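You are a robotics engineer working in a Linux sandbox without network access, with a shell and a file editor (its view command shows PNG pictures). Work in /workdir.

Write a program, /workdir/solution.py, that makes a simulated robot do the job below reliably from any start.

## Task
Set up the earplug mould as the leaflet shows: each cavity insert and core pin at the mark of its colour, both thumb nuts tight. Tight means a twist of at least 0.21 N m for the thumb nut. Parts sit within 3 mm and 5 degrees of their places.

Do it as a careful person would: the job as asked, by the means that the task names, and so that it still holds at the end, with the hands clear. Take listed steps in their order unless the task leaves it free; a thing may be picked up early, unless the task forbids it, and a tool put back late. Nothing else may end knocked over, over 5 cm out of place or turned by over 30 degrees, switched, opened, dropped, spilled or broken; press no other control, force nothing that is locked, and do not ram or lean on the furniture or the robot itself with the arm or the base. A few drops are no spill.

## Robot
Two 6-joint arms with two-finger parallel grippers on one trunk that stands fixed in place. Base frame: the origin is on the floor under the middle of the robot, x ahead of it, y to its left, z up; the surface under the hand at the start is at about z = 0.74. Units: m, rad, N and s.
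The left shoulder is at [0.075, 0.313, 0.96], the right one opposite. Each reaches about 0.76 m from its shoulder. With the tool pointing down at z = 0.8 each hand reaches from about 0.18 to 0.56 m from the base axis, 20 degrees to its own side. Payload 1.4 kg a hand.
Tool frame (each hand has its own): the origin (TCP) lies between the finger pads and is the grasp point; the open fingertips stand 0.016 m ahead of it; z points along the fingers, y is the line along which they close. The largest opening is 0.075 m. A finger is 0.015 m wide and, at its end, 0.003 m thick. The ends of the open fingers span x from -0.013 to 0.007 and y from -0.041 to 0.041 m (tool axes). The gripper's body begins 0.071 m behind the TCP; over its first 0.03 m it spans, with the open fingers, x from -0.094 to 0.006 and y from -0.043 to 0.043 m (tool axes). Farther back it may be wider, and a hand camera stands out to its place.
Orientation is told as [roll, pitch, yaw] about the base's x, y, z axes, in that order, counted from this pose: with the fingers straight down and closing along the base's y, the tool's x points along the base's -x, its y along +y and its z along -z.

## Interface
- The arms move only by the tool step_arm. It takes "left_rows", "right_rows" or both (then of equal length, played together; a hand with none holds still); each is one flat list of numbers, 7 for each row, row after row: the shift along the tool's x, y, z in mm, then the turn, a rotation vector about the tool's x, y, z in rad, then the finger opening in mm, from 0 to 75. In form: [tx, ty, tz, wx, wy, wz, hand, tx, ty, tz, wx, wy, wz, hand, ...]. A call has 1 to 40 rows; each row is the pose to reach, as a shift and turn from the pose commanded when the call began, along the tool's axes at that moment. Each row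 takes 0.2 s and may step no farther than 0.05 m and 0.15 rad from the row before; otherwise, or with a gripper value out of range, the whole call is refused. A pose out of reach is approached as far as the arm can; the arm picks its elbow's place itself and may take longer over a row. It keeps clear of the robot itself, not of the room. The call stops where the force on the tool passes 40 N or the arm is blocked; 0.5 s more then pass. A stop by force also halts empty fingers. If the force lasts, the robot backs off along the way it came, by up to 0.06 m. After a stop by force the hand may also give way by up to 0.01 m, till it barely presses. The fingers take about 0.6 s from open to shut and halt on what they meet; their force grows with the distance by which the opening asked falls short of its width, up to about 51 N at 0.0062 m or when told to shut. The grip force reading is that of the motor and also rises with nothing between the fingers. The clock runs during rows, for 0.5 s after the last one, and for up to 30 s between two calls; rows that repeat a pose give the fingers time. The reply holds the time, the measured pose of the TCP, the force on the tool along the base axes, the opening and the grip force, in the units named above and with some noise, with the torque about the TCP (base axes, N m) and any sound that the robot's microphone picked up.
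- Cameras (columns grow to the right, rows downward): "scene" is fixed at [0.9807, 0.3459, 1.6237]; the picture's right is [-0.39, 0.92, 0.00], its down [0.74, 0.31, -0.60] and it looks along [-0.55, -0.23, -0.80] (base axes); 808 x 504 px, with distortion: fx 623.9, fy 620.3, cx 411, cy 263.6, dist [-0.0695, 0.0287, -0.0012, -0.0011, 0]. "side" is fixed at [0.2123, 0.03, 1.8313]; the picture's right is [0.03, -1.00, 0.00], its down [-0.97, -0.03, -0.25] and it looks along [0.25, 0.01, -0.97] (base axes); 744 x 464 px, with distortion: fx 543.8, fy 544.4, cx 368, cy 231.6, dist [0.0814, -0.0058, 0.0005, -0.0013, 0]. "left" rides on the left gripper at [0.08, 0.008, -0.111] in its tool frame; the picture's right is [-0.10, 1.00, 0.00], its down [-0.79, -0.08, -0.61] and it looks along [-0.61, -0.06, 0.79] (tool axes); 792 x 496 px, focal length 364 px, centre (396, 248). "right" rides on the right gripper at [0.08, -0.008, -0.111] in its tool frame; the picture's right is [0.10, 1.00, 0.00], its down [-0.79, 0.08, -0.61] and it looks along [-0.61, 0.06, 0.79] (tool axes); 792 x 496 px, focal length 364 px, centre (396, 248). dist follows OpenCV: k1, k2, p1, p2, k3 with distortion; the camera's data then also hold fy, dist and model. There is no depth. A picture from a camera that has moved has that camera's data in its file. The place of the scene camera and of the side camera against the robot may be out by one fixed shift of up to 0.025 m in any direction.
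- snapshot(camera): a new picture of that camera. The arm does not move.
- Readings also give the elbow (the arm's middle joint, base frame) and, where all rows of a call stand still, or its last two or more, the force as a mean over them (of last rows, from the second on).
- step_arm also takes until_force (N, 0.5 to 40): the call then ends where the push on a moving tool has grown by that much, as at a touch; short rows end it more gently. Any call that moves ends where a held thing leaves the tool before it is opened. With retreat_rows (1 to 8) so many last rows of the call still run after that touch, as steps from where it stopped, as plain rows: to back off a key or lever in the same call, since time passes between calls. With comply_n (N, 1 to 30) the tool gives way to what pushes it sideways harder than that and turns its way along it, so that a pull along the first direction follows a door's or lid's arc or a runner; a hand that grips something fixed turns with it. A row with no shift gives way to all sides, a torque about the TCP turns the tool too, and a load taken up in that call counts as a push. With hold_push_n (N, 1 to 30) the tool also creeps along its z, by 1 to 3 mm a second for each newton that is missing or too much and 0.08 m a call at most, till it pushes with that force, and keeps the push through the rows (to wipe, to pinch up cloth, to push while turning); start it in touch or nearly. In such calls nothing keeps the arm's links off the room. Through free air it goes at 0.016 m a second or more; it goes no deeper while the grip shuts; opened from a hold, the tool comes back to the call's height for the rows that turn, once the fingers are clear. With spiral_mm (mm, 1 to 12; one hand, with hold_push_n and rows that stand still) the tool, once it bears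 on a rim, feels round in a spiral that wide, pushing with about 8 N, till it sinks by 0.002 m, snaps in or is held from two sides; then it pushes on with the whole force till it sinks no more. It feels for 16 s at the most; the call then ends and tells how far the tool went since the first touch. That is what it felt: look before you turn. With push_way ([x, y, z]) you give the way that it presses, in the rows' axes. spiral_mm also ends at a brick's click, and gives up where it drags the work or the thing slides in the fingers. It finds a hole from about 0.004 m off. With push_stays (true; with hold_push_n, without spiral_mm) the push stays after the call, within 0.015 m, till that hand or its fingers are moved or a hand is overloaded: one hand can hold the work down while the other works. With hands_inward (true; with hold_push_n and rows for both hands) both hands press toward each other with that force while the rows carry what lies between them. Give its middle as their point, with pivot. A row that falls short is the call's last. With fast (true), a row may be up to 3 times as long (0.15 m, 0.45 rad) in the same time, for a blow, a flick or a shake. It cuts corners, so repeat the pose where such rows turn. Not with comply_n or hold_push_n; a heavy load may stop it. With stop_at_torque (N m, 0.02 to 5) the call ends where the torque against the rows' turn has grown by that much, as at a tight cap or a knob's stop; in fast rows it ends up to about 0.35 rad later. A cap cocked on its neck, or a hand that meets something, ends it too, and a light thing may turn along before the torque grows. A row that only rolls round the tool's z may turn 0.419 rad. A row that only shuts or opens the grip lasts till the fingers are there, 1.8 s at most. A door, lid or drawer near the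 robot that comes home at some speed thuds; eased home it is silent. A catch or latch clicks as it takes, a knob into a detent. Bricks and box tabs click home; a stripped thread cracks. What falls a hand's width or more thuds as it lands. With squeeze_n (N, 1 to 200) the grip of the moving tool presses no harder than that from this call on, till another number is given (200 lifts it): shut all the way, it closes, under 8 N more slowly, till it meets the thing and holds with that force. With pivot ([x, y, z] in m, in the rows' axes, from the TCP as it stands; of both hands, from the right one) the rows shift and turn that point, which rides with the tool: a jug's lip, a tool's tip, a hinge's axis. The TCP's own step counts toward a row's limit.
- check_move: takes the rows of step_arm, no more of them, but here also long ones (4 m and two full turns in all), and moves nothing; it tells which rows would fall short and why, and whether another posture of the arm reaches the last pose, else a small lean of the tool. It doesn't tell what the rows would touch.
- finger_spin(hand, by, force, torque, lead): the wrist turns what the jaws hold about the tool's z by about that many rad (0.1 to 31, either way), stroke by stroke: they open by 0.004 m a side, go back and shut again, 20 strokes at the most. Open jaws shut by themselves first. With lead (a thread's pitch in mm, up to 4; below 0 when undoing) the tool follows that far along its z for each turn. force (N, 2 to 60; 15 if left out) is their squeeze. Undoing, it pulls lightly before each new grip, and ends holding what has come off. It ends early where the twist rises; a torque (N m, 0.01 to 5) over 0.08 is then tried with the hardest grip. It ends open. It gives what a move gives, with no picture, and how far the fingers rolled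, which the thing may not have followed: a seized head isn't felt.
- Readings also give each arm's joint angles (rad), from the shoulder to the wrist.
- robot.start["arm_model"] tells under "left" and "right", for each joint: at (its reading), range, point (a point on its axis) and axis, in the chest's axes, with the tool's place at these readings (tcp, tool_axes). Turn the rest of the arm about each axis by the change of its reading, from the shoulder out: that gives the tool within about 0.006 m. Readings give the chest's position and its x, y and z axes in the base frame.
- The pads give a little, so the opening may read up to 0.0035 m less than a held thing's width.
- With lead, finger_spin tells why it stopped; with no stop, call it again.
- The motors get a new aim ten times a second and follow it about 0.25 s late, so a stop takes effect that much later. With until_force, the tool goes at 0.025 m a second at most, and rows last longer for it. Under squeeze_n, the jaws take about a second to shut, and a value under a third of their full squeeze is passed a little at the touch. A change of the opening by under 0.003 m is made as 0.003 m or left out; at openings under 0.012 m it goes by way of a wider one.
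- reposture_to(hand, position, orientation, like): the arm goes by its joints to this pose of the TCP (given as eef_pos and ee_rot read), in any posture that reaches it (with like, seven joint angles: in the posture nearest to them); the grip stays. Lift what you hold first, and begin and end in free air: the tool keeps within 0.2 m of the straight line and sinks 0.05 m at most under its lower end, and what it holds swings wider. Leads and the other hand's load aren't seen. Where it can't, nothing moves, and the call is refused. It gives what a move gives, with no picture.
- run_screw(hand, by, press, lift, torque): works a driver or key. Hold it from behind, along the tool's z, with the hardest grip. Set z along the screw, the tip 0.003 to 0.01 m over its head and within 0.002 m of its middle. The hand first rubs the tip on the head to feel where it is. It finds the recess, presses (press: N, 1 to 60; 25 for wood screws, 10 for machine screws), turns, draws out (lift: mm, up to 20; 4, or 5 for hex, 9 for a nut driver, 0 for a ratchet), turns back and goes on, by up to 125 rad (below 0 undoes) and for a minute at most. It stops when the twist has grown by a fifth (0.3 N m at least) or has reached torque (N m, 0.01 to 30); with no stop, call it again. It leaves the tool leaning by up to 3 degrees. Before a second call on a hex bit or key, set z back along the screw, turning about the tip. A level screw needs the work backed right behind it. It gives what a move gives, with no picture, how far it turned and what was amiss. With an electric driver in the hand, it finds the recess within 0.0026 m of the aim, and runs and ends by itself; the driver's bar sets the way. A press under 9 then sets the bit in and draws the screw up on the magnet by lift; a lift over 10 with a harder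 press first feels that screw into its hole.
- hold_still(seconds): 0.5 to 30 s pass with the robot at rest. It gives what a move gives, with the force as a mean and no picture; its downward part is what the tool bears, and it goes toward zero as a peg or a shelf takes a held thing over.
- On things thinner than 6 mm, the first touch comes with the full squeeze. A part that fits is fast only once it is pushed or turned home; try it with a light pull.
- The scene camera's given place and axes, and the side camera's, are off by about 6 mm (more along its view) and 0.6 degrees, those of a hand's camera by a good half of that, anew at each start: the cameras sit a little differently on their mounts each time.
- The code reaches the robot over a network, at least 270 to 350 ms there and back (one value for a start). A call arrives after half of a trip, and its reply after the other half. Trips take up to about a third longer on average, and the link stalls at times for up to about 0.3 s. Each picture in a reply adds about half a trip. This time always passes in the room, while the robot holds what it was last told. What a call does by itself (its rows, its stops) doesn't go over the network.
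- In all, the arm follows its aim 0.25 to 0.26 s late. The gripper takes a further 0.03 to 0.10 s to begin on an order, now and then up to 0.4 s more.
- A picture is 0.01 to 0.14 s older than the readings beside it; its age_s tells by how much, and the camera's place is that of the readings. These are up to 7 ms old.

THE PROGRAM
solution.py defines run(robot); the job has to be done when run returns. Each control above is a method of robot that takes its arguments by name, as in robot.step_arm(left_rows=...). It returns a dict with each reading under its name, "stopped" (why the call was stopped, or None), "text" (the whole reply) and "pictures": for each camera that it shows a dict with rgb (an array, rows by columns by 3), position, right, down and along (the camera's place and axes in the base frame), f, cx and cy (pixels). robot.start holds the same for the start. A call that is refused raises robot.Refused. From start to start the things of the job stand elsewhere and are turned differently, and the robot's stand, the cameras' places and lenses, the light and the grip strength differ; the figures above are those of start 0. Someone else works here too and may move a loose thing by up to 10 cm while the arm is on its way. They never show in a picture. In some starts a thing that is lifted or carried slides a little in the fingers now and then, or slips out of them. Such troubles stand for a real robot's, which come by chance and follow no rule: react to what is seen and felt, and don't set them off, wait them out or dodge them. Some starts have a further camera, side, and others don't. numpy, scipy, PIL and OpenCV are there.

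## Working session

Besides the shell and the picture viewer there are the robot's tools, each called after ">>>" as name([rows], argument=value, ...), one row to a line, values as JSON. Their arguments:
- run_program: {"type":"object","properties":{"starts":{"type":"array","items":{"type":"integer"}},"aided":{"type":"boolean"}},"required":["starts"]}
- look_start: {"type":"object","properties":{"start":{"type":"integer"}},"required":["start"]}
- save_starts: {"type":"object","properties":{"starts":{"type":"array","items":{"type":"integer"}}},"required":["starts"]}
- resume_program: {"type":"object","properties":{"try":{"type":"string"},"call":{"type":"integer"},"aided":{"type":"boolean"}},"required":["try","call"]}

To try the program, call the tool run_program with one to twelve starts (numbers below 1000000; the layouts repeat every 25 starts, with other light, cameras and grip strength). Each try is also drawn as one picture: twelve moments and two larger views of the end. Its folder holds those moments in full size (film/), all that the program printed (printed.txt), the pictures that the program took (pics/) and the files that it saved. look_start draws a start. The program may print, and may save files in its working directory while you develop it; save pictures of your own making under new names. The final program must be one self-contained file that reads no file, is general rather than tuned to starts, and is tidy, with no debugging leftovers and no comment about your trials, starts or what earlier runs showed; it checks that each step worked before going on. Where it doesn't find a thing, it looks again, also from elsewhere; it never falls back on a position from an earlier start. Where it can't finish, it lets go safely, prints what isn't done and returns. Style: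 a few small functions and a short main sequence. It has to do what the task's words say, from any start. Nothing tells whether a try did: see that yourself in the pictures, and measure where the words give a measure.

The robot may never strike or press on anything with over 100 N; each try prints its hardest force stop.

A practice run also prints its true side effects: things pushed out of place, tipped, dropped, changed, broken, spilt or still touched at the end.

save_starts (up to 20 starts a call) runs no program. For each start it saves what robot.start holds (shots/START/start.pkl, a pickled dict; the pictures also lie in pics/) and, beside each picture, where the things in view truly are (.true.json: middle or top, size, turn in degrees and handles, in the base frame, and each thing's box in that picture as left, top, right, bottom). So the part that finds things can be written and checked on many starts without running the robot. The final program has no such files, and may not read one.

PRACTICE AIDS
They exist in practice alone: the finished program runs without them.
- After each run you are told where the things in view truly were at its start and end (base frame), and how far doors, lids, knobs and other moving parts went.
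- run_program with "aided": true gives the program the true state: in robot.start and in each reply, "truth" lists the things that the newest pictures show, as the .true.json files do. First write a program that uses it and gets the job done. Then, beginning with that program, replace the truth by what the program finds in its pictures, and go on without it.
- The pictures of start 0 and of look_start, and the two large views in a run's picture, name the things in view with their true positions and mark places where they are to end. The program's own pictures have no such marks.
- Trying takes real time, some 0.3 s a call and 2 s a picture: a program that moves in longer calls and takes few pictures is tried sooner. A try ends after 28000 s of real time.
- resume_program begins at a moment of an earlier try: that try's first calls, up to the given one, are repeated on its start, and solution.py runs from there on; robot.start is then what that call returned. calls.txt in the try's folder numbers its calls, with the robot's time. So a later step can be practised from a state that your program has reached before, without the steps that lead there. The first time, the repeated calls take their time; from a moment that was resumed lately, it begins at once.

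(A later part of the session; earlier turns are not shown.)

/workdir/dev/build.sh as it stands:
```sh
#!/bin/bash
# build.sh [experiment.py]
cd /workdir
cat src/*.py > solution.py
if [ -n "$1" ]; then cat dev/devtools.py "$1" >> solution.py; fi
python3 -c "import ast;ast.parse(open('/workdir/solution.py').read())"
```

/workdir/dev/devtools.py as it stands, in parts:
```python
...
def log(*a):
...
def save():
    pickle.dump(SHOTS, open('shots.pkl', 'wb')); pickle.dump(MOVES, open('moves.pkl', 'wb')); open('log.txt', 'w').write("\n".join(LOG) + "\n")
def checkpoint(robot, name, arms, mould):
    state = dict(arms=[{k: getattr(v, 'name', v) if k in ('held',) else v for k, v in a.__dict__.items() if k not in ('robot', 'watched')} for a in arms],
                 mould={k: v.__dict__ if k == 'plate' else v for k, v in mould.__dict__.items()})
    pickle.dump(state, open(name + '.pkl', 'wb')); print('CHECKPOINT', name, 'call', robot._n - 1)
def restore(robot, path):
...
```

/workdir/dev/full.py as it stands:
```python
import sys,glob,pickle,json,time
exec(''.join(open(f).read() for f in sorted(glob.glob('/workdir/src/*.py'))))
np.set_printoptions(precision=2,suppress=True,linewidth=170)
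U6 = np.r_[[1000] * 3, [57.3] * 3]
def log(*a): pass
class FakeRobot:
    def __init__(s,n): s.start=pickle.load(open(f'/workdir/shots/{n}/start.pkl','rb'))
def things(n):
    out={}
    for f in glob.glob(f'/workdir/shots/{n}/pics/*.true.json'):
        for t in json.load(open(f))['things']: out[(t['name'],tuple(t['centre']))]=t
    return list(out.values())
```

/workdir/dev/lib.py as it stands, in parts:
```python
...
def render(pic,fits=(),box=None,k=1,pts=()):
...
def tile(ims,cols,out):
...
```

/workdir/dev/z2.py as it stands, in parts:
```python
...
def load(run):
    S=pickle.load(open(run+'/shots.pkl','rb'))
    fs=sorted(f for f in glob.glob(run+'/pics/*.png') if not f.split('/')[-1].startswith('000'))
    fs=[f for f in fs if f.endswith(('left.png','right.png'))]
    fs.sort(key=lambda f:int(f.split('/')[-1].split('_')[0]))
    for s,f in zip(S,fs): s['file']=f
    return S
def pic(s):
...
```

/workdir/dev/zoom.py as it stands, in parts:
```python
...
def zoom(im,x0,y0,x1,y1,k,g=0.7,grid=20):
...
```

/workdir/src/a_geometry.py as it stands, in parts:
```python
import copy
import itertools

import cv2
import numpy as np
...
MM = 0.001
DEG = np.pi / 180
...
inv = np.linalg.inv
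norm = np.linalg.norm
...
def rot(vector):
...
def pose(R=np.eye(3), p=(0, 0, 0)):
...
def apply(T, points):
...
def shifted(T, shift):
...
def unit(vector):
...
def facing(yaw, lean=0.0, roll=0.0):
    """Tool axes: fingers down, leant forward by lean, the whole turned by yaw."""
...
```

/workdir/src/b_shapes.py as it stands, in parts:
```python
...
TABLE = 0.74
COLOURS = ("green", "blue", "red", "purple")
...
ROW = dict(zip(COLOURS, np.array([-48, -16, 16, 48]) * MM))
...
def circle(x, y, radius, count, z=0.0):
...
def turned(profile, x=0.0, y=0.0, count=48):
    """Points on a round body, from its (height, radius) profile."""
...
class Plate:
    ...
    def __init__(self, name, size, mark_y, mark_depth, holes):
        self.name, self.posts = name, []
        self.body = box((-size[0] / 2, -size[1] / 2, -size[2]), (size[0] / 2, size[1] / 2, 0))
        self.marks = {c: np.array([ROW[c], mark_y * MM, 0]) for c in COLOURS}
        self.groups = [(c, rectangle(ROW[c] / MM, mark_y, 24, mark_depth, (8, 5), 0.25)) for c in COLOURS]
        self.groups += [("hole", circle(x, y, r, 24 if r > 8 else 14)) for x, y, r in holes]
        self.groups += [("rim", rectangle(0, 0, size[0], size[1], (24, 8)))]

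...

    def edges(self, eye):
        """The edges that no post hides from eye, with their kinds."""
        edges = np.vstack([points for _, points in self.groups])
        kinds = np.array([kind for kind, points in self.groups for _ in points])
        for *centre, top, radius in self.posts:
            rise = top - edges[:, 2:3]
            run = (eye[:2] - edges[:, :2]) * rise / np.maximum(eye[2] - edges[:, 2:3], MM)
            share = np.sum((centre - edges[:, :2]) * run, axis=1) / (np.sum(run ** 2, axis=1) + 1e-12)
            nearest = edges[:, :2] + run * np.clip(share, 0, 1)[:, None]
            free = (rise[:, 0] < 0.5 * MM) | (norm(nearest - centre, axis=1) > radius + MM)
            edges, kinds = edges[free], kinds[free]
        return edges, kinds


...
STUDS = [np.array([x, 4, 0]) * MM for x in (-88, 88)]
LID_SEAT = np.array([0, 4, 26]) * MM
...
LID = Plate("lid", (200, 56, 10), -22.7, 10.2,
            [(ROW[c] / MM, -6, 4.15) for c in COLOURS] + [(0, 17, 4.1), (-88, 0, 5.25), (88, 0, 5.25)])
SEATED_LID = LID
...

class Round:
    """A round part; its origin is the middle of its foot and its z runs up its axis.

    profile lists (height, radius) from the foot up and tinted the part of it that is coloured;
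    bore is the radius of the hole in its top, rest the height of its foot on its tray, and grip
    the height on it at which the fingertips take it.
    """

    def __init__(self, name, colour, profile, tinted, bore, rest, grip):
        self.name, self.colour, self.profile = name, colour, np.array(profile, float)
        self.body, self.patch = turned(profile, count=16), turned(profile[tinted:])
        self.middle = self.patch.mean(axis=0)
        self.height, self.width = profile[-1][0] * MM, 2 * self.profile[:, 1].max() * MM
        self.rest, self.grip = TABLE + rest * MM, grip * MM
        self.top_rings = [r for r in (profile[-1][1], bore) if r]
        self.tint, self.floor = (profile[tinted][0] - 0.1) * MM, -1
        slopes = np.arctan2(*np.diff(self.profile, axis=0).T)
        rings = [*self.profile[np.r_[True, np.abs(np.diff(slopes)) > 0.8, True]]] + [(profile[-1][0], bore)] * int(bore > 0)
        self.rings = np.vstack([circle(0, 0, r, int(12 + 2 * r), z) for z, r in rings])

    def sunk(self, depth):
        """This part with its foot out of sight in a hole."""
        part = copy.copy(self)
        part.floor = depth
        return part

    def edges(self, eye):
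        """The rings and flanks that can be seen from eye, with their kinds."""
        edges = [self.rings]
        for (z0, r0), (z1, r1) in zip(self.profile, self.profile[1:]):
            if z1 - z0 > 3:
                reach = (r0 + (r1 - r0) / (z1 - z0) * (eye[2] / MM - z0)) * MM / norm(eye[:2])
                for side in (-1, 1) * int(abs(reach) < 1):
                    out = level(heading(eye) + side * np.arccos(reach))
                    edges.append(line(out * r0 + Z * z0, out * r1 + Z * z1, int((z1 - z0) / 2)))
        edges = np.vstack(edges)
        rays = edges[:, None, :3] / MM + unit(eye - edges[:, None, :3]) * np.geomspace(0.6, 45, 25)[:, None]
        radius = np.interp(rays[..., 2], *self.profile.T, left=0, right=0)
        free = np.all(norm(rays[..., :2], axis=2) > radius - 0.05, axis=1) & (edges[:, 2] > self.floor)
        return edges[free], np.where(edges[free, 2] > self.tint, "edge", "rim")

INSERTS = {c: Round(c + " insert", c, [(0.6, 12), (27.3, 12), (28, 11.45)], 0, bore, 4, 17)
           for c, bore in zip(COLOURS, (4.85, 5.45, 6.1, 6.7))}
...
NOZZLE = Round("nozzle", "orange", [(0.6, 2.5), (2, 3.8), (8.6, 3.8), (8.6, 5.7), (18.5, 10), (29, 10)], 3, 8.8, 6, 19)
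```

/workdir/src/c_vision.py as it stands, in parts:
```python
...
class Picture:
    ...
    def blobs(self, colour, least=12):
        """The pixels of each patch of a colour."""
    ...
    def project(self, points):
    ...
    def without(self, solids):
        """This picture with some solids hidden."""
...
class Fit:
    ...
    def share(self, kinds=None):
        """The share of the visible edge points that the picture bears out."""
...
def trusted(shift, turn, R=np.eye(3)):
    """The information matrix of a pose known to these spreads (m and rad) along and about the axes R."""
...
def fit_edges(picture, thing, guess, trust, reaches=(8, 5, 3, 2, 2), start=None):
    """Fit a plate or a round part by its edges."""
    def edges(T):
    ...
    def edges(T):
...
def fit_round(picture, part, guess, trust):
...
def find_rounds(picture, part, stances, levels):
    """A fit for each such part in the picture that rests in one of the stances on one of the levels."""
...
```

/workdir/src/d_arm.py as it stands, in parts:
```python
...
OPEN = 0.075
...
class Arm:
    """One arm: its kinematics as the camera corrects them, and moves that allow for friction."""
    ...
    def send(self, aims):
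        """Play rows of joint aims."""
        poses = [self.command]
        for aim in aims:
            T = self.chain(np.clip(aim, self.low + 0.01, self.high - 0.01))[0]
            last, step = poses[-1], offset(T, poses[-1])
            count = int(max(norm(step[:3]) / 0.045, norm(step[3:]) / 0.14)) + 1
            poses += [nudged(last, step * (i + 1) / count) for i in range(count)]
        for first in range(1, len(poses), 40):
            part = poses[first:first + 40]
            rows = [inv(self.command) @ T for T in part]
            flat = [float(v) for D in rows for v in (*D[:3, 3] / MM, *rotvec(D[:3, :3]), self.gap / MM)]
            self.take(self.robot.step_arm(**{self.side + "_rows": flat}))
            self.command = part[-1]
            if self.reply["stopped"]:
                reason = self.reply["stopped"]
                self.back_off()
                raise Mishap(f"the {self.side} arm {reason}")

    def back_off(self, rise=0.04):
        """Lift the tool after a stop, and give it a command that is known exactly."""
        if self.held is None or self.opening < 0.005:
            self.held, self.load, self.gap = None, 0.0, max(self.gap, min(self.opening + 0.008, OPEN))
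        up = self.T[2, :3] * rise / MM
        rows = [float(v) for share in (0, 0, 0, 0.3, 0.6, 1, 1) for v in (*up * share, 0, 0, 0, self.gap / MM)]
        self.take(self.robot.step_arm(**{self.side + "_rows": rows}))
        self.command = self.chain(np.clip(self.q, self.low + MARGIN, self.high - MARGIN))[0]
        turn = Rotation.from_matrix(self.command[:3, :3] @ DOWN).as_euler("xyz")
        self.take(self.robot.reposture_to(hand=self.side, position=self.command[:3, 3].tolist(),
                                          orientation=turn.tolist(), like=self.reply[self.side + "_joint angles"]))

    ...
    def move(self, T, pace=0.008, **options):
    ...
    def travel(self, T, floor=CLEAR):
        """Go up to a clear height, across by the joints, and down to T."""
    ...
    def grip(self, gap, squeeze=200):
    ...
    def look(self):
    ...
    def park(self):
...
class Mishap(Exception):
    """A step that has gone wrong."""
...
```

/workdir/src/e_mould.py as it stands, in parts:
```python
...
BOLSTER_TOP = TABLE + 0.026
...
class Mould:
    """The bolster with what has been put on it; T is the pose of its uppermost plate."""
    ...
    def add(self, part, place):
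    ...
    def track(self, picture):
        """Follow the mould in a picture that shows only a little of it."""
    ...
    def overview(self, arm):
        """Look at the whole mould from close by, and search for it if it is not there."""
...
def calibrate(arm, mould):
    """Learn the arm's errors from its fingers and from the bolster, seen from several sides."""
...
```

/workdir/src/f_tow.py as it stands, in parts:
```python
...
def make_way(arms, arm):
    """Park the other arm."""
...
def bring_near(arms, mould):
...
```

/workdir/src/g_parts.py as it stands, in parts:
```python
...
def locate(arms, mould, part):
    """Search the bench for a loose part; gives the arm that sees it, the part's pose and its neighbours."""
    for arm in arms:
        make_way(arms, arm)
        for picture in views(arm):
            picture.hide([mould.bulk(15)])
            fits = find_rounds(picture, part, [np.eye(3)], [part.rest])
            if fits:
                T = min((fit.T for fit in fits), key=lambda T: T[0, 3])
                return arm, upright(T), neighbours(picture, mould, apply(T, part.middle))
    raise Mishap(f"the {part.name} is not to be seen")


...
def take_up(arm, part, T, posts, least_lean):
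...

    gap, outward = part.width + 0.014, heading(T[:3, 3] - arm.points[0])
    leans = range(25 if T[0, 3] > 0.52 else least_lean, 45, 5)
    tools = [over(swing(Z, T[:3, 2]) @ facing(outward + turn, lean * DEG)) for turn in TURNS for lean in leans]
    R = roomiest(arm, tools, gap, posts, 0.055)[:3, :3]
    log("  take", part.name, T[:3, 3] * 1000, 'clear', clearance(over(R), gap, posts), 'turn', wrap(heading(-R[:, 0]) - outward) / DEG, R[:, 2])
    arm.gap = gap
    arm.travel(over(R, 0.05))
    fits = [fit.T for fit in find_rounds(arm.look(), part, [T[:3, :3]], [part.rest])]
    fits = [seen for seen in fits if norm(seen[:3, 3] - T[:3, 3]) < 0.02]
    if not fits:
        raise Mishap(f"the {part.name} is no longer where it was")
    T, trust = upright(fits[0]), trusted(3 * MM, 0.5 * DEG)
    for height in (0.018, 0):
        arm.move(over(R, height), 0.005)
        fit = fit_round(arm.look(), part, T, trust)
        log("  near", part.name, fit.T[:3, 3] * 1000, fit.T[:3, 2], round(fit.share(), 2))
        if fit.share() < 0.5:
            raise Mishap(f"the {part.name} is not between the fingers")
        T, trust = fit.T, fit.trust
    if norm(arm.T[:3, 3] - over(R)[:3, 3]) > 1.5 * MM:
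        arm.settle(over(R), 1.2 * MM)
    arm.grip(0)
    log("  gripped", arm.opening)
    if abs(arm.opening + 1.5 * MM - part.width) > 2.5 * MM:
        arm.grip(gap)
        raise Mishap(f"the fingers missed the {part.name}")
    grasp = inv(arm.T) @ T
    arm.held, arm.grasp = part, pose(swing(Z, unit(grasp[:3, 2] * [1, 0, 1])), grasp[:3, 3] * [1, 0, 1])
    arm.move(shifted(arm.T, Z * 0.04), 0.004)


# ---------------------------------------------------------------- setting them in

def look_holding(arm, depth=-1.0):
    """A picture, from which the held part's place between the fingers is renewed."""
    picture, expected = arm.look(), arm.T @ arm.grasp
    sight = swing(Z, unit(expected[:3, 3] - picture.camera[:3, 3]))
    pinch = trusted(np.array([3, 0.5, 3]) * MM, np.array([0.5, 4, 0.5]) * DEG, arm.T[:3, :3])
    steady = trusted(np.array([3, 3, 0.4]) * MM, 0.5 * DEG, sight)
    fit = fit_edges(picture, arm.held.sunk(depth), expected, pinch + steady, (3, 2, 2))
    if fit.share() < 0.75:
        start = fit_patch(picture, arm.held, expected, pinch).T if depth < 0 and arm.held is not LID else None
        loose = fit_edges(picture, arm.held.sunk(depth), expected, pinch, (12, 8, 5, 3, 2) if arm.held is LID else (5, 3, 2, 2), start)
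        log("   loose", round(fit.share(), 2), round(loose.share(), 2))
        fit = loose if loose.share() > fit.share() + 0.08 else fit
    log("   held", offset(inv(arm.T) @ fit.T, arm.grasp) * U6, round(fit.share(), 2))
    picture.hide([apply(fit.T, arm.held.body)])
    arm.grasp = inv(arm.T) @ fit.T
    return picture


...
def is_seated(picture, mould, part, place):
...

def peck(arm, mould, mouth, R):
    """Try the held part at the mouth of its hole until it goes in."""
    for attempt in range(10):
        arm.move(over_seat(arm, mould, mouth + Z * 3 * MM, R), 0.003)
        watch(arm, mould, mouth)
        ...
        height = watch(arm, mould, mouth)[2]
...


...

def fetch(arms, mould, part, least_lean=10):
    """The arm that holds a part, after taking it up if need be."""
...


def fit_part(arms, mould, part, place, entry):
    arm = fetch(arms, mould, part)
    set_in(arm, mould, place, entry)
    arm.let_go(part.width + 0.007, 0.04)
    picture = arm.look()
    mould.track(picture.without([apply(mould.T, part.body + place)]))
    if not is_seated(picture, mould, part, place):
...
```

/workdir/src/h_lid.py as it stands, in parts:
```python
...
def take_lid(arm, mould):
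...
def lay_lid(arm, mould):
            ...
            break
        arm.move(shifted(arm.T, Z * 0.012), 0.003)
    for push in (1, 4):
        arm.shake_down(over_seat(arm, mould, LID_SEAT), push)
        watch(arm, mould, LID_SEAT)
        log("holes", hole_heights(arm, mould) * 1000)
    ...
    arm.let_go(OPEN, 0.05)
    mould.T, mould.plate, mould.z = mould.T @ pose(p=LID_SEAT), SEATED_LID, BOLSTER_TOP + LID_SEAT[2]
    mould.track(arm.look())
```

View /workdir/view/a.png

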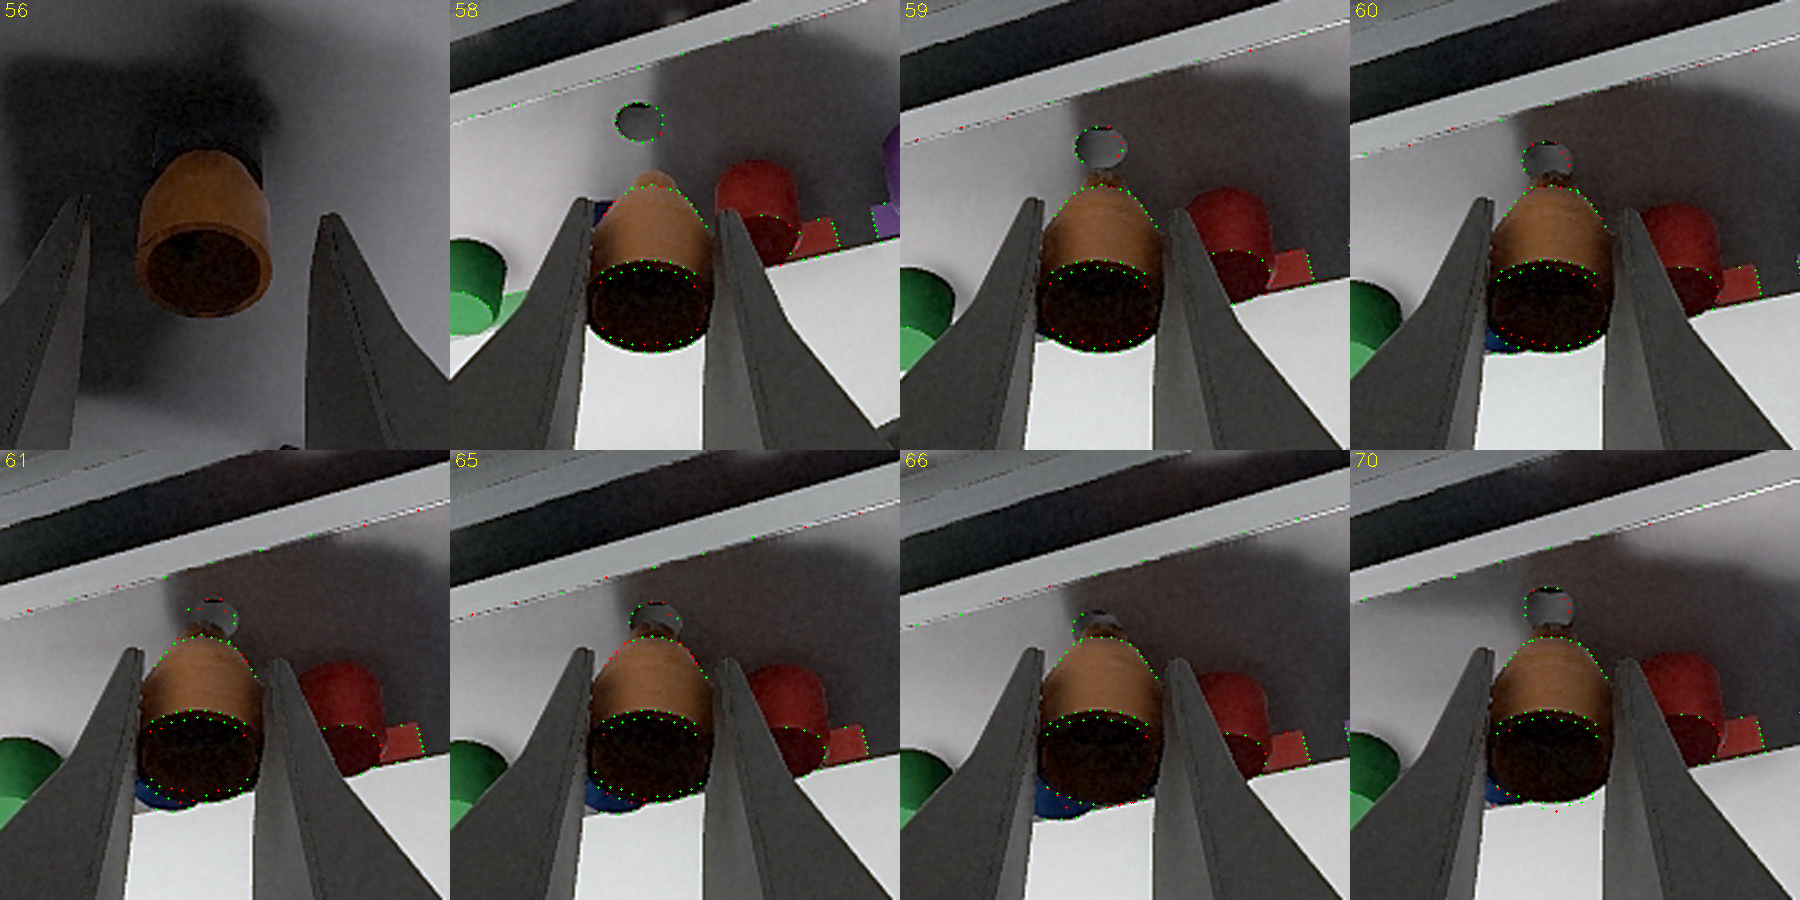

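```bash
cd /workdir && python3 - <<'EOF'
exec(open('/workdir/dev/full.py').read())
seen=set()
for t in things(0):
    if t['name'] not in seen: seen.add(t['name']); print({k:v for k,v in t.items() if k!='box'})
EOF
cat > exp/e9.py <<'EOF'
def run(robot):
    try:
        arms, mould = restore(robot, '/workdir/runs/026_start0/pins.pkl'); left, right = arms
        arm = fetch([right,left], mould, NOZZLE, 40)
        arm.look()
        arm.travel(pose(facing(0.3, 30*DEG), (0.36, -0.3, 0.88))); arm.look()
        arm.travel(pose(facing(np.pi/2, 40*DEG), (0.30, -0.08, 0.93)))
        for lean in (40, 50):
            left.travel(pose(facing(-np.pi/2, lean*DEG), (0.30, 0.02, 0.90)), 0.9); left.look()
        left.park()
        arm.travel(pose(facing(0.3, 30*DEG), (0.36, -0.3, 0.88))); arm.look()
    finally: save()
EOF
dev/build.sh exp/e9.py
```

```text
{'name': 'mould bolster', 'centre': [0.492, 0.081, 0.773], 'size': [0.21, 0.068, 0.066], 'yaw': -145.0, 'tilt': 0, 'foot_top_z': [0.74, 0.806]}
{'name': 'cavity insert', 'centre': [0.457, 0.294, 0.758], 'size': [0.024, 0.024, 0.028], 'yaw': -96.0, 'tilt': 0, 'foot_top_z': [0.744, 0.772]}
{'name': 'core pin', 'centre': [0.575, 0.267, 0.764], 'size': [0.016, 0.016, 0.036], 'yaw': -96.0, 'tilt': 0, 'foot_top_z': [0.746, 0.782]}
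{'name': 'mould lid plate', 'centre': [0.566, -0.146, 0.761], 'size': [0.2, 0.056, 0.01], 'yaw': -92.0, 'tilt': 0, 'foot_top_z': [0.756, 0.766]}
{'name': 'filling nozzle', 'centre': [0.466, -0.143, 0.76], 'size': [0.02, 0.02, 0.029], 'yaw': -92.0, 'tilt': 0, 'foot_top_z': [0.746, 0.775]}
{'name': 'thumb nut', 'centre': [0.468, -0.083, 0.752], 'size': [0.028, 0.028, 0.016], 'yaw': -92.0, 'tilt': 0, 'foot_top_z': [0.744, 0.76]}
{'name': 'insert tray', 'centre': [0.514, 0.313, 0.754], 'size': [0.22, 0.22, 0.028], 'yaw': -96.0, 'tilt': 0, 'foot_top_z': [0.74, 0.768]}
{'name': 'plate tray', 'centre': [0.516, -0.144, 0.748], 'size': [0.22, 0.22, 0.016], 'yaw': -92.0, 'tilt': 0, 'foot_top_z': [0.74, 0.756]}
```

>>> resume_program(try="026_start0", call=833)

```text
start 0: the program ran to its end; ended at 1723 s after 25 calls; force stops 0; side effects: mould cup is still touched; picture: runs/027_start0/film.png
truly, at the start (base frame, m): mould bolster middle [0.492, 0.081, 0.773], turned -145.0 degrees; cavity insert middle [0.457, 0.294, 0.758], turned -96.0 degrees; core pin middle [0.575, 0.267, 0.764], turned -96.0 degrees; cavity insert middle [0.466, 0.39, 0.758], turned -96.0 degrees; core pin middle [0.53, 0.271, 0.764], turned -96.0 degrees; cavity insert middle [0.452, 0.246, 0.758], turned -96.0 degrees; core pin middle [0.583, 0.346, 0.764], turned -96.0 degrees; cavity insert middle [0.462, 0.342, 0.758], turned -96.0 degrees; core pin middle [0.538, 0.351, 0.764], turned -96.0 degrees; mould lid plate middle [0.566, -0.146, 0.761], turned -92.0 degrees; filling nozzle middle [0.466, -0.143, 0.76], turned -92.0 degrees; thumb nut middle [0.468, -0.083, 0.752], turned -92.0 degrees; thumb nut middle [0.463, -0.23, 0.752], turned -58.0 degrees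; insert tray middle [0.514, 0.313, 0.754], turned -96.0 degrees; plate tray middle [0.516, -0.144, 0.748], turned -92.0 degrees
truly, at the end (base frame, m): mould bolster middle [0.313, -0.047, 0.773], turned -114.0 degrees; core pin middle [0.331, -0.003, 0.788], turned 153.0 degrees; core pin middle [0.318, -0.032, 0.788], turned -145.0 degrees; core pin middle [0.305, -0.06, 0.788], turned -166.0 degrees; core pin middle [0.292, -0.09, 0.788], turned -171.0 degrees; mould lid plate middle [0.317, -0.049, 0.787], turned -114.0 degrees; filling nozzle middle [0.35, -0.299, 0.866], turned -94.0 degrees; thumb nut middle [0.281, -0.129, 0.8], turned -125.0 degrees; thumb nut middle [0.353, 0.032, 0.8], turned 16.0 degrees; plate tray middle [0.516, -0.144, 0.748], turned -92.0 degrees; insert tray middle [0.514, 0.313, 0.754], turned -96.0 degrees
```

```bash
cd /workdir && ls runs/027_start0/pics; cat runs/027_start0/log.txt; python3 - <<'EOF'
__name__='x'
exec(open('/workdir/dev/z2.py').read())
S=load('runs/027_start0')
print([(s['n'],s['side'],s['file'][-14:]) for s in S])
ims=[]
for s in S[-5:]:
    im=cv2.imread(s['file']); p=pic(s)
    b=max(p.blobs('orange',40),key=len); c=b.mean(0).astype(int); print(c)
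    ims.append(zoom(im,c[0]-45,c[1]-60,c[0]+45,c[1]+60,4,0.6,10))
tile(ims,5,'view/a.png')
EOF
```

```text
903_left.json
903_left.png
906_right.json
906_right.png
908_right.json
908_right.png
910_right.json
910_right.png
912_right.json
912_right.png
919_right.json
919_right.png
921_right.json
921_right.png
924_left.json
924_left.png
926_left.json
926_left.png
929_right.json
929_right.png
[0]   take nozzle [ 486.91 -142.34  743.5 ] clear 0.10768828879938873 turn 0.0 [ 0.6   0.22 -0.77]
[2]   near nozzle [ 485.56 -141.59  743.03] [0.02 0.   1.  ] 0.69
[3]   near nozzle [ 485.77 -141.57  742.5 ] [0.03 0.01 1.  ] 0.68
[3]   gripped 0.0184
[(0, 'right', 's/903_left.png'), (1, 'right', '/906_right.png'), (2, 'right', '/908_right.png'), (3, 'right', '/910_right.png'), (4, 'right', '/912_right.png'), (5, 'right', '/919_right.png'), (6, 'left', '/921_right.png'), (7, 'left', 's/924_left.png'), (8, 'right', 's/926_left.png')]
[390 216]
[393 204]
[392 207]
[380 302]
[379 266]
```

View /workdir/view/a.png

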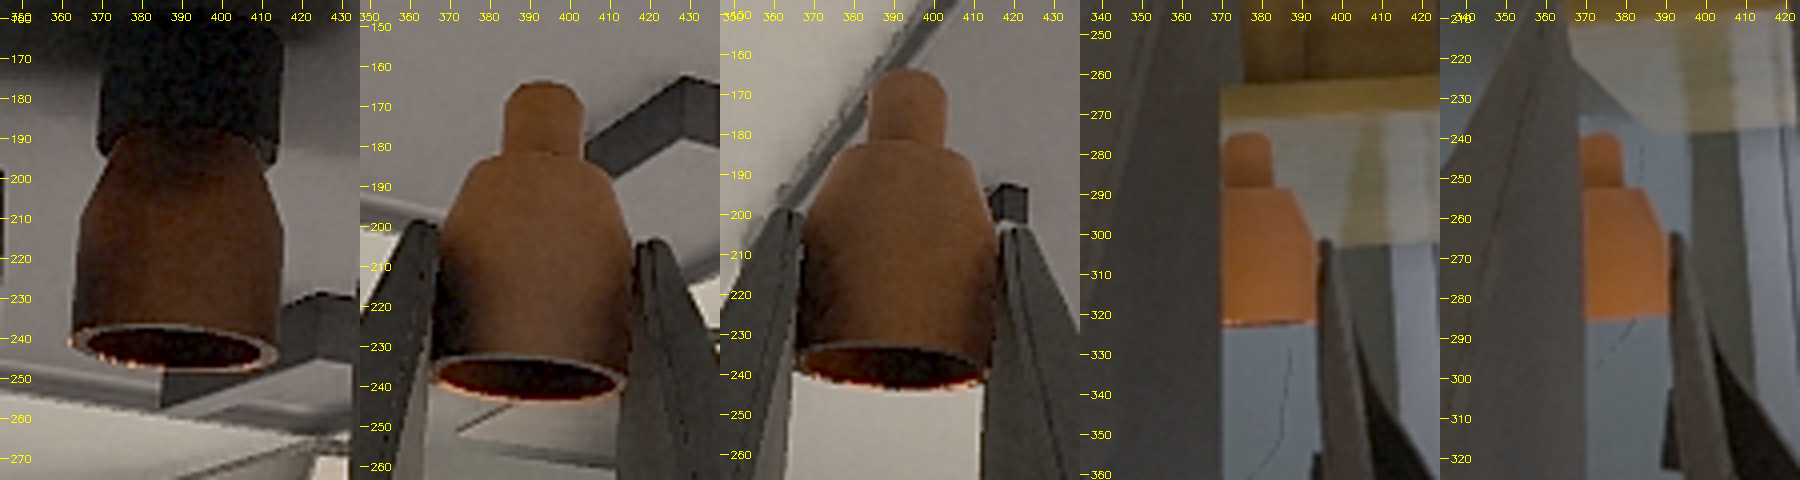

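```bash
cd /workdir && sed -i "s/for s,f in zip(S,fs): s\['file'\]=f/for s,f in zip(S,fs[-len(S):]): s['file']=f/" dev/z2.py && cat > dev/prof2.py <<'EOF'
__name__='x'
exec(open('/workdir/dev/z2.py').read())
from scipy.optimize import least_squares
def refine(make, x0, shots, tr):
    x=np.array(x0,float); Ts=[T for _,T in shots]
    for it in range(4):
        part=make(x)
        fits=[fit_edges(p,part,T,tr,(5,3,2,2) if it==0 else (2,2)) for (p,_),T in zip(shots,Ts)]
        Ts=[f.T for f in fits]
        data=[]
        for (p,_),f in zip(shots,fits):
            data.append((p,f.T,f.seen[np.abs(f.miss)<2],f.kinds[np.abs(f.miss)<2]))
        def res(v):
            part=make(v[:len(x)]); out=[]
            for i,(p,T,seen,k) in enumerate(data):
                d=v[len(x)+5*i:len(x)+5*i+5]; T2=T@pose(rot([d[3]*DEG,d[4]*DEG,0]),d[:3]*MM)
                rows,_=part.edges(apply(inv(T2),p.camera[:3,3]))
                pts=apply(T2,rows[:,:3]);px=p.project(pts);t=unit(p.project(pts+1e-4*rows[:,3:]@T2[:3,:3].T)-px)
                j=np.argmin(norm(seen[:,None]-px[None],axis=2),axis=1)
                e=seen-px[j]; out.append(e[:,0]*t[j,1]-e[:,1]*t[j,0]); out.append(d*0.05)
            out.append((v[:len(x)]-np.array(x0))*0.5)
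            return np.concatenate(out)
        r=least_squares(res,np.r_[x,np.zeros(5*len(data))],loss='soft_l1',f_scale=0.4,diff_step=None,x_scale=1,max_nfev=8,method='trf',jac='2-point')
        x=r.x[:len(x)]
        print(x,np.round([f.share(['edge','rim']) for f in fits],2), np.round([(inv(p.camera)@f.T)[2,3]*1000-(inv(p.camera)@T)[2,3]*1000 for (p,T),f in zip(shots,fits)],1))
    return make(x),fits
S=load('runs/026_start0');S2=load('runs/027_start0')
tr=trusted(4*MM,4*DEG)
if sys.argv[1]=='n':
    shots=[(pic(S[n]),S[n]['T']@S[n+1]['grasp']) for n in (57,58,59)]+[(pic(S2[n]),S2[n]['T']@S2[n]['grasp']) for n in (4,5,8)]
    make=lambda x: Round('nozzle','orange',[(0,x[0]),(x[1],x[2]),(x[3],x[2]),(x[3],x[4]),(x[5],10),(29,10)],3,x[6],6,19)
    part,fits=refine(make,[2.8,1.2,3.8,8,7.5,16,8.5],shots,tr)
else:
    shots=[(pic(S[n]),S[n]['T']@S[n+1]['grasp']) for n in (4,5,17,19,30,31,45,46)]
    def mk(x,c): return Round('pin',c,[(0,x[0]),(x[1],x[2]),(x[3],x[2]),(x[3],x[4]),(x[5],x[4]),(x[5],x[6]),(36,x[7])],5,0,6,26)
    part,fits=refine(lambda x:mk(x,'red'),[1,2,2.2,13,3.8,22.1,7.9,6.8],shots,tr)
tile([render(p,[f],(340,130,450,270),4) for (p,_),f in zip(shots,fits)],4,'view/a.png')
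EOF
python3 dev/prof2.py n; cp view/a.png view/b.png; python3 dev/prof2.py p
```

```text
[ 2.693  1.2    3.856  8.291  7.041 15.873  8.645] [0.88 0.71 0.65 0.81 0.67 0.78] [ 9.3  1.4 -0.3  7.7  7.1  7.2]
[ 3.053  1.2    3.964  8.274  7.093 15.765  8.703] [0.91 0.7  0.78 0.89 0.79 0.87] [ 7.4  1.4 -1.7  5.1  4.9  4.8]
[ 3.263  1.2    3.966  8.509  7.167 16.045  8.673] [0.9  0.66 0.74 0.88 0.81 0.74] [ 7.6  3.1 -2.2  5.2  5.2  4.7]
[ 3.059  1.2    3.877  8.757  6.952 16.338  8.659] [0.93 0.86 0.76 0.92 0.77 0.83] [ 7.2  5.7 -2.5  4.3  4.2  3.3]
[ 0.947  2.     2.167 13.057  3.931 21.988  7.749  6.674] [0.86 0.86 0.96 0.89 0.97 0.93 0.98 0.85] [1.2 1.7 1.9 1.2 1.4 1.2 2.4 2.1]
[ 0.982  2.     2.159 13.047  3.983 21.928  7.737  6.716] [0.88 0.92 0.96 0.91 0.97 0.84 1.   0.91] [1.2 1.3 1.7 1.  1.1 0.9 2.3 1.8]
[ 0.934  2.     2.148 13.093  3.979 21.901  7.678  6.715] [0.88 0.92 0.93 0.91 0.97 0.88 1.   0.91] [1.7 1.5 2.  1.3 1.4 1.2 2.5 2.2]
[ 1.068  2.     2.135 13.019  4.001 21.868  7.731  6.727] [0.86 0.9  0.93 0.93 0.97 0.88 1.   0.88] [1.6 1.3 1.8 1.1 1.3 1.  2.4 2. ]
```

View /workdir/view/a.png

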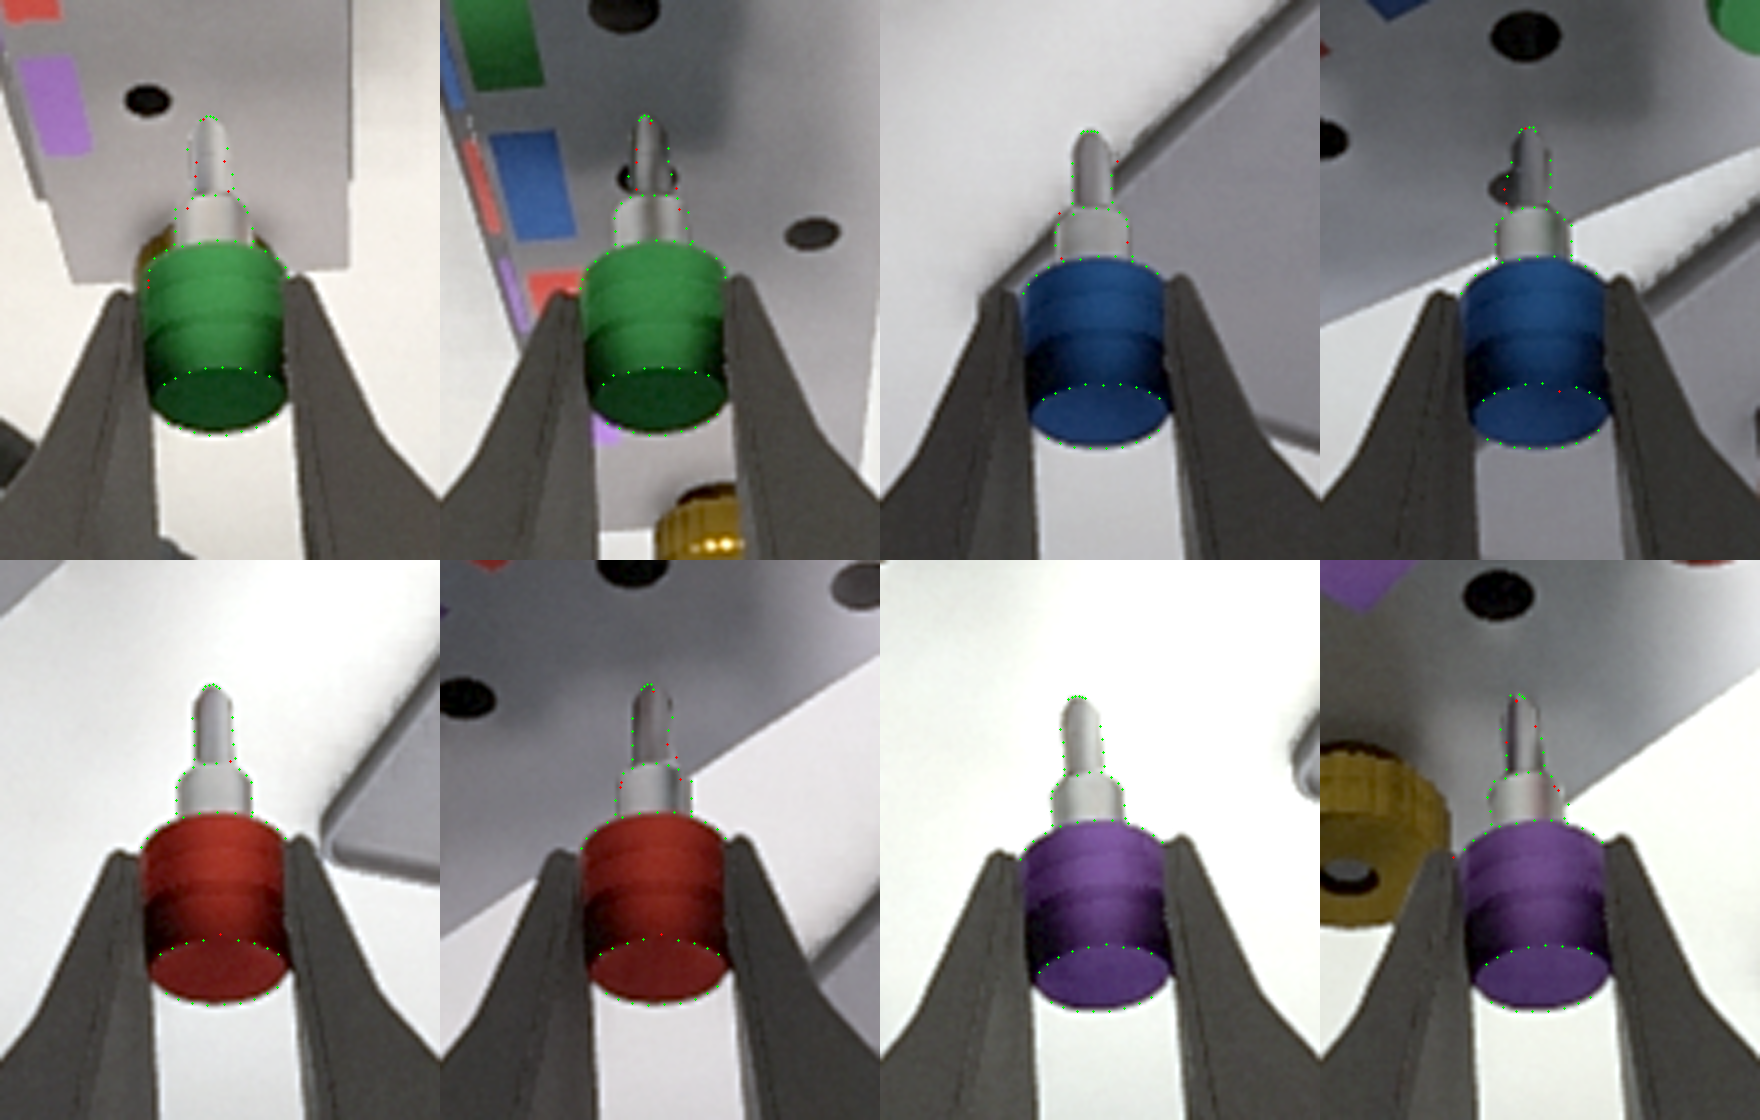

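```bash
cd /workdir && cat > dev/ed.py <<'EOF'
def sub(f, a, b):
    f='/workdir/src/'+f if '/' not in f else f
    s=open(f).read(); assert s.count(a)==1, (f, s.count(a), a); open(f,'w').write(s.replace(a,b))
def between(f, a, b, new):
    f='/workdir/src/'+f if '/' not in f else f
    s=open(f).read(); i=s.index(a); j=s.index(b,i) if b else len(s); open(f,'w').write(s[:i]+new+s[j:])
EOF
python3 - <<'EOF'
exec(open('/workdir/dev/ed.py').read())
between('b_shapes.py','class Round:','    def edges(self, eye):\n        """The rings','''class Round:
    """A round part; its origin is the middle of its foot and its z runs up its axis.

    In mm: profile lists (height, radius) from the foot up, and from the height tint on it is coloured;
    bore is the radius of the hole in its top, rest the height of its foot on its tray, sleeve how deep
    it stands in a holder there, and grip the height on it at which the fingertips take it.
    """

    def __init__(self, name, colour, profile, bore, rest, grip, tint=0.0, sleeve=-1.0):
        self.name, self.colour, self.profile = name, colour, np.array(profile, float)
        self.height, self.width = profile[-1][0] * MM, 2 * self.profile[:, 1].max() * MM
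        self.rest, self.grip, self.sleeve = TABLE + rest * MM, grip * MM, sleeve * MM
        self.tint, self.floor = (tint - 0.1) * MM, -1
        self.body = turned(profile, count=16)
        self.patch = turned([(z, r) for z, r in profile if z >= tint])
        self.top_rings = [r for r in (profile[-1][1], bore) if r]
        slopes = np.arctan2(*np.diff(self.profile, axis=0).T)
        rings = [*self.profile[np.r_[True, np.abs(np.diff(slopes)) > 0.8, True]]]
        rings += [(profile[-1][0], bore)] * int(bore > 0)
        self.rings = np.vstack([circle(0, 0, r, int(12 + 2 * r), z) for z, r in rings])

    @property
    def middle(self):
        return self.patch.mean(axis=0)

    def sunk(self, depth):
        """This part with its foot out of sight in a hole."""
        part = copy.copy(self)
        part.floor, part.patch = depth, np.maximum(self.patch, [-1, -1, depth])
        return part

''')
between('b_shapes.py','INSERTS = {',None,'''INSERTS = {c: Round(c + " insert", c, [(0.6, 12), (27.3, 12), (28, 11.45)], bore, rest=4, grip=17)
           for c, bore in zip(COLOURS, (4.85, 5.45, 6.1, 6.7))}
PINS = {c: Round(c + " pin", c, [(0, 1), (2, 2.15), (13, 2.15), (13, 3.95), (22, 3.95), (22, 7.8), (36, 6.75)],
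                 bore=0, rest=6, grip=26, tint=22, sleeve=21.5) for c in COLOURS}
NUT = Round("thumb nut", "brass", [(0, 9), (6.6, 9), (6.6, 13.6), (15.7, 13.4)], bore=4.6, rest=3.5, grip=7)
NOZZLE = Round("nozzle", "orange", [(0, 3), (1.2, 3.9), (8.2, 3.9), (8.2, 7.2), (16, 10), (29, 10)],
               bore=8.65, rest=6, grip=18, sleeve=9.5)
''')
sub('b_shapes.py','self.name, self.posts = name, []','self.name, self.width, self.posts = name, size[1] * MM, []')
sub('d_arm.py','''            if self.reply["stopped"]:
                reason = self.reply["stopped"]
                self.back_off()
                raise Mishap(f"the {self.side} arm {reason}")
''','''            if self.reply["stopped"] or self.has_lost():
                reason = self.reply["stopped"] or "has lost its load"
                log("STOP", reason, self.opening, self.T[:3, 3], self.reply["text"][:300])
                self.back_off()
                raise Mishap(f"the {self.side} arm {reason}")

    def has_lost(self):
        return self.held is not None and self.opening < self.held.width - 7 * MM

    def loosen(self):
        """Open the fingers a little, unless they carry a part."""
        self.grip(self.gap)
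        if self.held is None or self.has_lost():
            self.held, self.load = None, 0.0
            self.grip(max(self.gap, min(self.opening + 0.008, OPEN)))
''')
sub('d_arm.py','''        if self.held is None or self.opening < 0.005:
            self.held, self.load, self.gap = None, 0.0, max(self.gap, min(self.opening + 0.008, OPEN))
''','''        self.loosen()
''')
sub('d_arm.py','for share in (0, 0, 0, 0.3, 0.6, 1, 1)','for share in (0.2, 0.4, 0.7, 1, 1)')
sub('g_parts.py','fits = find_rounds(picture, part, [np.eye(3)], [part.rest])','fits = find_rounds(picture, part.sunk(part.sleeve), [np.eye(3)], [part.rest])')
sub('g_parts.py','fits = [fit.T for fit in find_rounds(arm.look(), part, [T[:3, :3]], [part.rest])]','fits = [fit.T for fit in find_rounds(arm.look(), part.sunk(part.sleeve), [T[:3, :3]], [part.rest])]')
sub('g_parts.py','fit = fit_round(arm.look(), part, T, trust)','fit = fit_round(arm.look(), part.sunk(part.sleeve), T, trust)')
sub('g_parts.py','''    arm.move(shifted(arm.T, Z * 0.04), 0.004)
''','''    arm.move(shifted(arm.T, Z * 0.04), 0.004)
    look_holding(arm, doubt=2 * MM)
''')
sub('g_parts.py','def look_holding(arm, depth=-1.0):','def look_holding(arm, depth=-1.0, doubt=0.4 * MM):')
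sub('g_parts.py','steady = trusted(np.array([3, 3, 0.4]) * MM, 0.5 * DEG, sight)','steady = trusted([3 * MM, 3 * MM, doubt], 0.5 * DEG, sight)')
sub('g_parts.py','''def fit_part(arms, mould, part, place, entry):
    arm = fetch(arms, mould, part)''','''def fit_part(arms, mould, part, place, entry, lean):
    arm = fetch(arms, mould, part, lean)''')
sub('g_parts.py','def fetch(arms, mould, part, least_lean=10):','def fetch(arms, mould, part, least_lean):')
sub('g_parts.py','''            return arm
    arm, T, posts''','''            return arm
    arm, T, posts''')
sub('h_lid.py','''        arm.move(shifted(arm.T, Z * 0.012), 0.003)
''','''        arm.move(shifted(arm.T, Z * 0.012), 0.003)
    else:
        raise Mishap("the lid does not go over the studs")
''')
sub('h_lid.py','''    mould.T, mould.plate, mould.z = mould.T @ pose(p=LID_SEAT), SEATED_LID, BOLSTER_TOP + LID_SEAT[2]
    mould.track(arm.look())
''','''    check_seated(arm, mould, LID, LID_SEAT)
    mould.T, mould.plate, mould.z = mould.T @ pose(p=LID_SEAT), SEATED_LID, BOLSTER_TOP + LID_SEAT[2]


def fit_lid(arms, mould):
    arm = arms[0]
    if arm.held is not LID:
        make_way(arms, arm)
        mould.overview(arm)
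        take_lid(arm, mould)
    lay_lid(arm, mould)
''')
between('g_parts.py','''    picture = arm.look()
    mould.track(picture.without''',None,'''    check_seated(arm, mould, part, place)
    mould.add(part, place)
''')
sub('g_parts.py','def peck(arm, mould, mouth, R):','''def check_seated(arm, mould, part, place):
    picture = arm.look()
    mould.track(picture.without([apply(mould.T, part.body + place)]))
    if not is_seated(picture, mould, part, place):
        raise Mishap(f"the {part.name} is not down in its place")


def peck(arm, mould, mouth, R):''')
sub('a_geometry.py','import itertools\n','import itertools\nfrom functools import partial\n')
EOF
cat > src/z_main.py <<'EOF'


# ---------------------------------------------------------------- the job

def prepare(arms, mould):
    for arm in arms[::-1]:
        make_way(arms, arm)
        calibrate(arm, mould)
    bring_near(arms, mould)


def steps(arms, mould):
    """The steps of the leaflet, in its order."""
    yield "bolster", partial(prepare, arms, mould)
    for c, part in INSERTS.items():
        yield part.name, partial(fit_part, arms, mould, part, np.array([ROW[c], -0.002, -0.012]), 0.012, 10)
    yield "lid", partial(fit_lid, arms[::-1], mould)
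    for number, stud in zip(("first", "second"), STUDS):
        yield number + " thumb nut", partial(fit_nut, arms[::-1], mould, stud * X)
    for c, part in PINS.items():
        yield part.name, partial(fit_part, arms, mould, part, np.array([ROW[c], -0.006, -0.022]), 0.021, 25)
    yield "nozzle", partial(fit_part, arms[::-1], mould, NOZZLE, np.array([0, 0.017, -0.0082]), 0.0075, 25)


def persist(step, arms):
    """Do a step, and after a mishap try it again."""
    for _ in range(5):
        try:
            step()
            return True
        except Mishap as mishap:
            print("trouble:", mishap)
            log("TROUBLE", mishap)
            for arm in arms:
                arm.loosen()
    return False


def run(robot):
    arms, mould = [Arm(robot, side) for side in ("left", "right")], Mould()
    work = list(steps(arms, mould))
    while work and persist(work[0][1], arms):
        work.pop(0)
    for arm in arms:
        arm.park()
    print("not done: " + ", ".join(name for name, _ in work) if work else "the mould is set up")
EOF
cat > exp/full.py <<'EOF'
_persist = persist
def persist(step, arms):
    robot = arms[0].robot
    log("STEP", step.func.__name__, getattr(step.args[2], 'name', '') if len(step.args) > 2 else '', 'call', robot._n - 1)
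    checkpoint(robot, 'c%d' % (robot._n - 1), arms, step.args[1], quiet=True)
    return _persist(step, arms)
_run = run
def run(robot):
    try: _run(robot)
    finally: save()
EOF
python3 - <<'EOF'
exec(open('/workdir/dev/ed.py').read())
sub('/workdir/dev/devtools.py',"def checkpoint(robot, name, arms, mould):","def checkpoint(robot, name, arms, mould, quiet=False):")
sub('/workdir/dev/devtools.py',"; print('CHECKPOINT', name, 'call', robot._n - 1)","\n    if not quiet: print('CHECKPOINT', name, 'call', robot._n - 1)")
EOF
cat > exp/e9.py <<'EOF'
def run(robot):
    try:
        arms, mould = restore(robot, '/workdir/runs/026_start0/pins.pkl'); left, right = arms
        list(steps(arms, mould))[-1][1]()
        right.park()
    finally: save()
EOF
dev/build.sh exp/e9.py
```

```text
(no output)
```

>>> resume_program(try="026_start0", call=833)

```text
start 0: the program ran to its end; ended at 1848 s after 112 calls; force stops 0; side effects: none; picture: runs/028_start0/film.png
truly, at the start (base frame, m): mould bolster middle [0.492, 0.081, 0.773], turned -145.0 degrees; cavity insert middle [0.457, 0.294, 0.758], turned -96.0 degrees; core pin middle [0.575, 0.267, 0.764], turned -96.0 degrees; cavity insert middle [0.466, 0.39, 0.758], turned -96.0 degrees; core pin middle [0.53, 0.271, 0.764], turned -96.0 degrees; cavity insert middle [0.452, 0.246, 0.758], turned -96.0 degrees; core pin middle [0.583, 0.346, 0.764], turned -96.0 degrees; cavity insert middle [0.462, 0.342, 0.758], turned -96.0 degrees; core pin middle [0.538, 0.351, 0.764], turned -96.0 degrees; mould lid plate middle [0.566, -0.146, 0.761], turned -92.0 degrees; filling nozzle middle [0.466, -0.143, 0.76], turned -92.0 degrees; thumb nut middle [0.468, -0.083, 0.752], turned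 -92.0 degrees; thumb nut middle [0.463, -0.23, 0.752], turned -58.0 degrees; insert tray middle [0.514, 0.313, 0.754], turned -96.0 degrees; plate tray middle [0.516, -0.144, 0.748], turned -92.0 degrees
truly, at the end (base frame, m): mould bolster middle [0.313, -0.047, 0.773], turned -114.0 degrees; core pin middle [0.331, -0.003, 0.788], turned 153.0 degrees; core pin middle [0.318, -0.032, 0.788], turned -145.0 degrees; core pin middle [0.305, -0.06, 0.788], turned -166.0 degrees; core pin middle [0.292, -0.09, 0.788], turned -171.0 degrees; mould lid plate middle [0.317, -0.049, 0.787], turned -114.0 degrees; filling nozzle middle [0.333, -0.056, 0.798], turned 21.0 degrees; thumb nut middle [0.281, -0.129, 0.8], turned -125.0 degrees; thumb nut middle [0.353, 0.032, 0.8], turned 16.0 degrees; insert tray middle [0.514, 0.313, 0.754], turned -96.0 degrees; plate tray middle [0.516, -0.144, 0.748], turned -92.0 degrees
```

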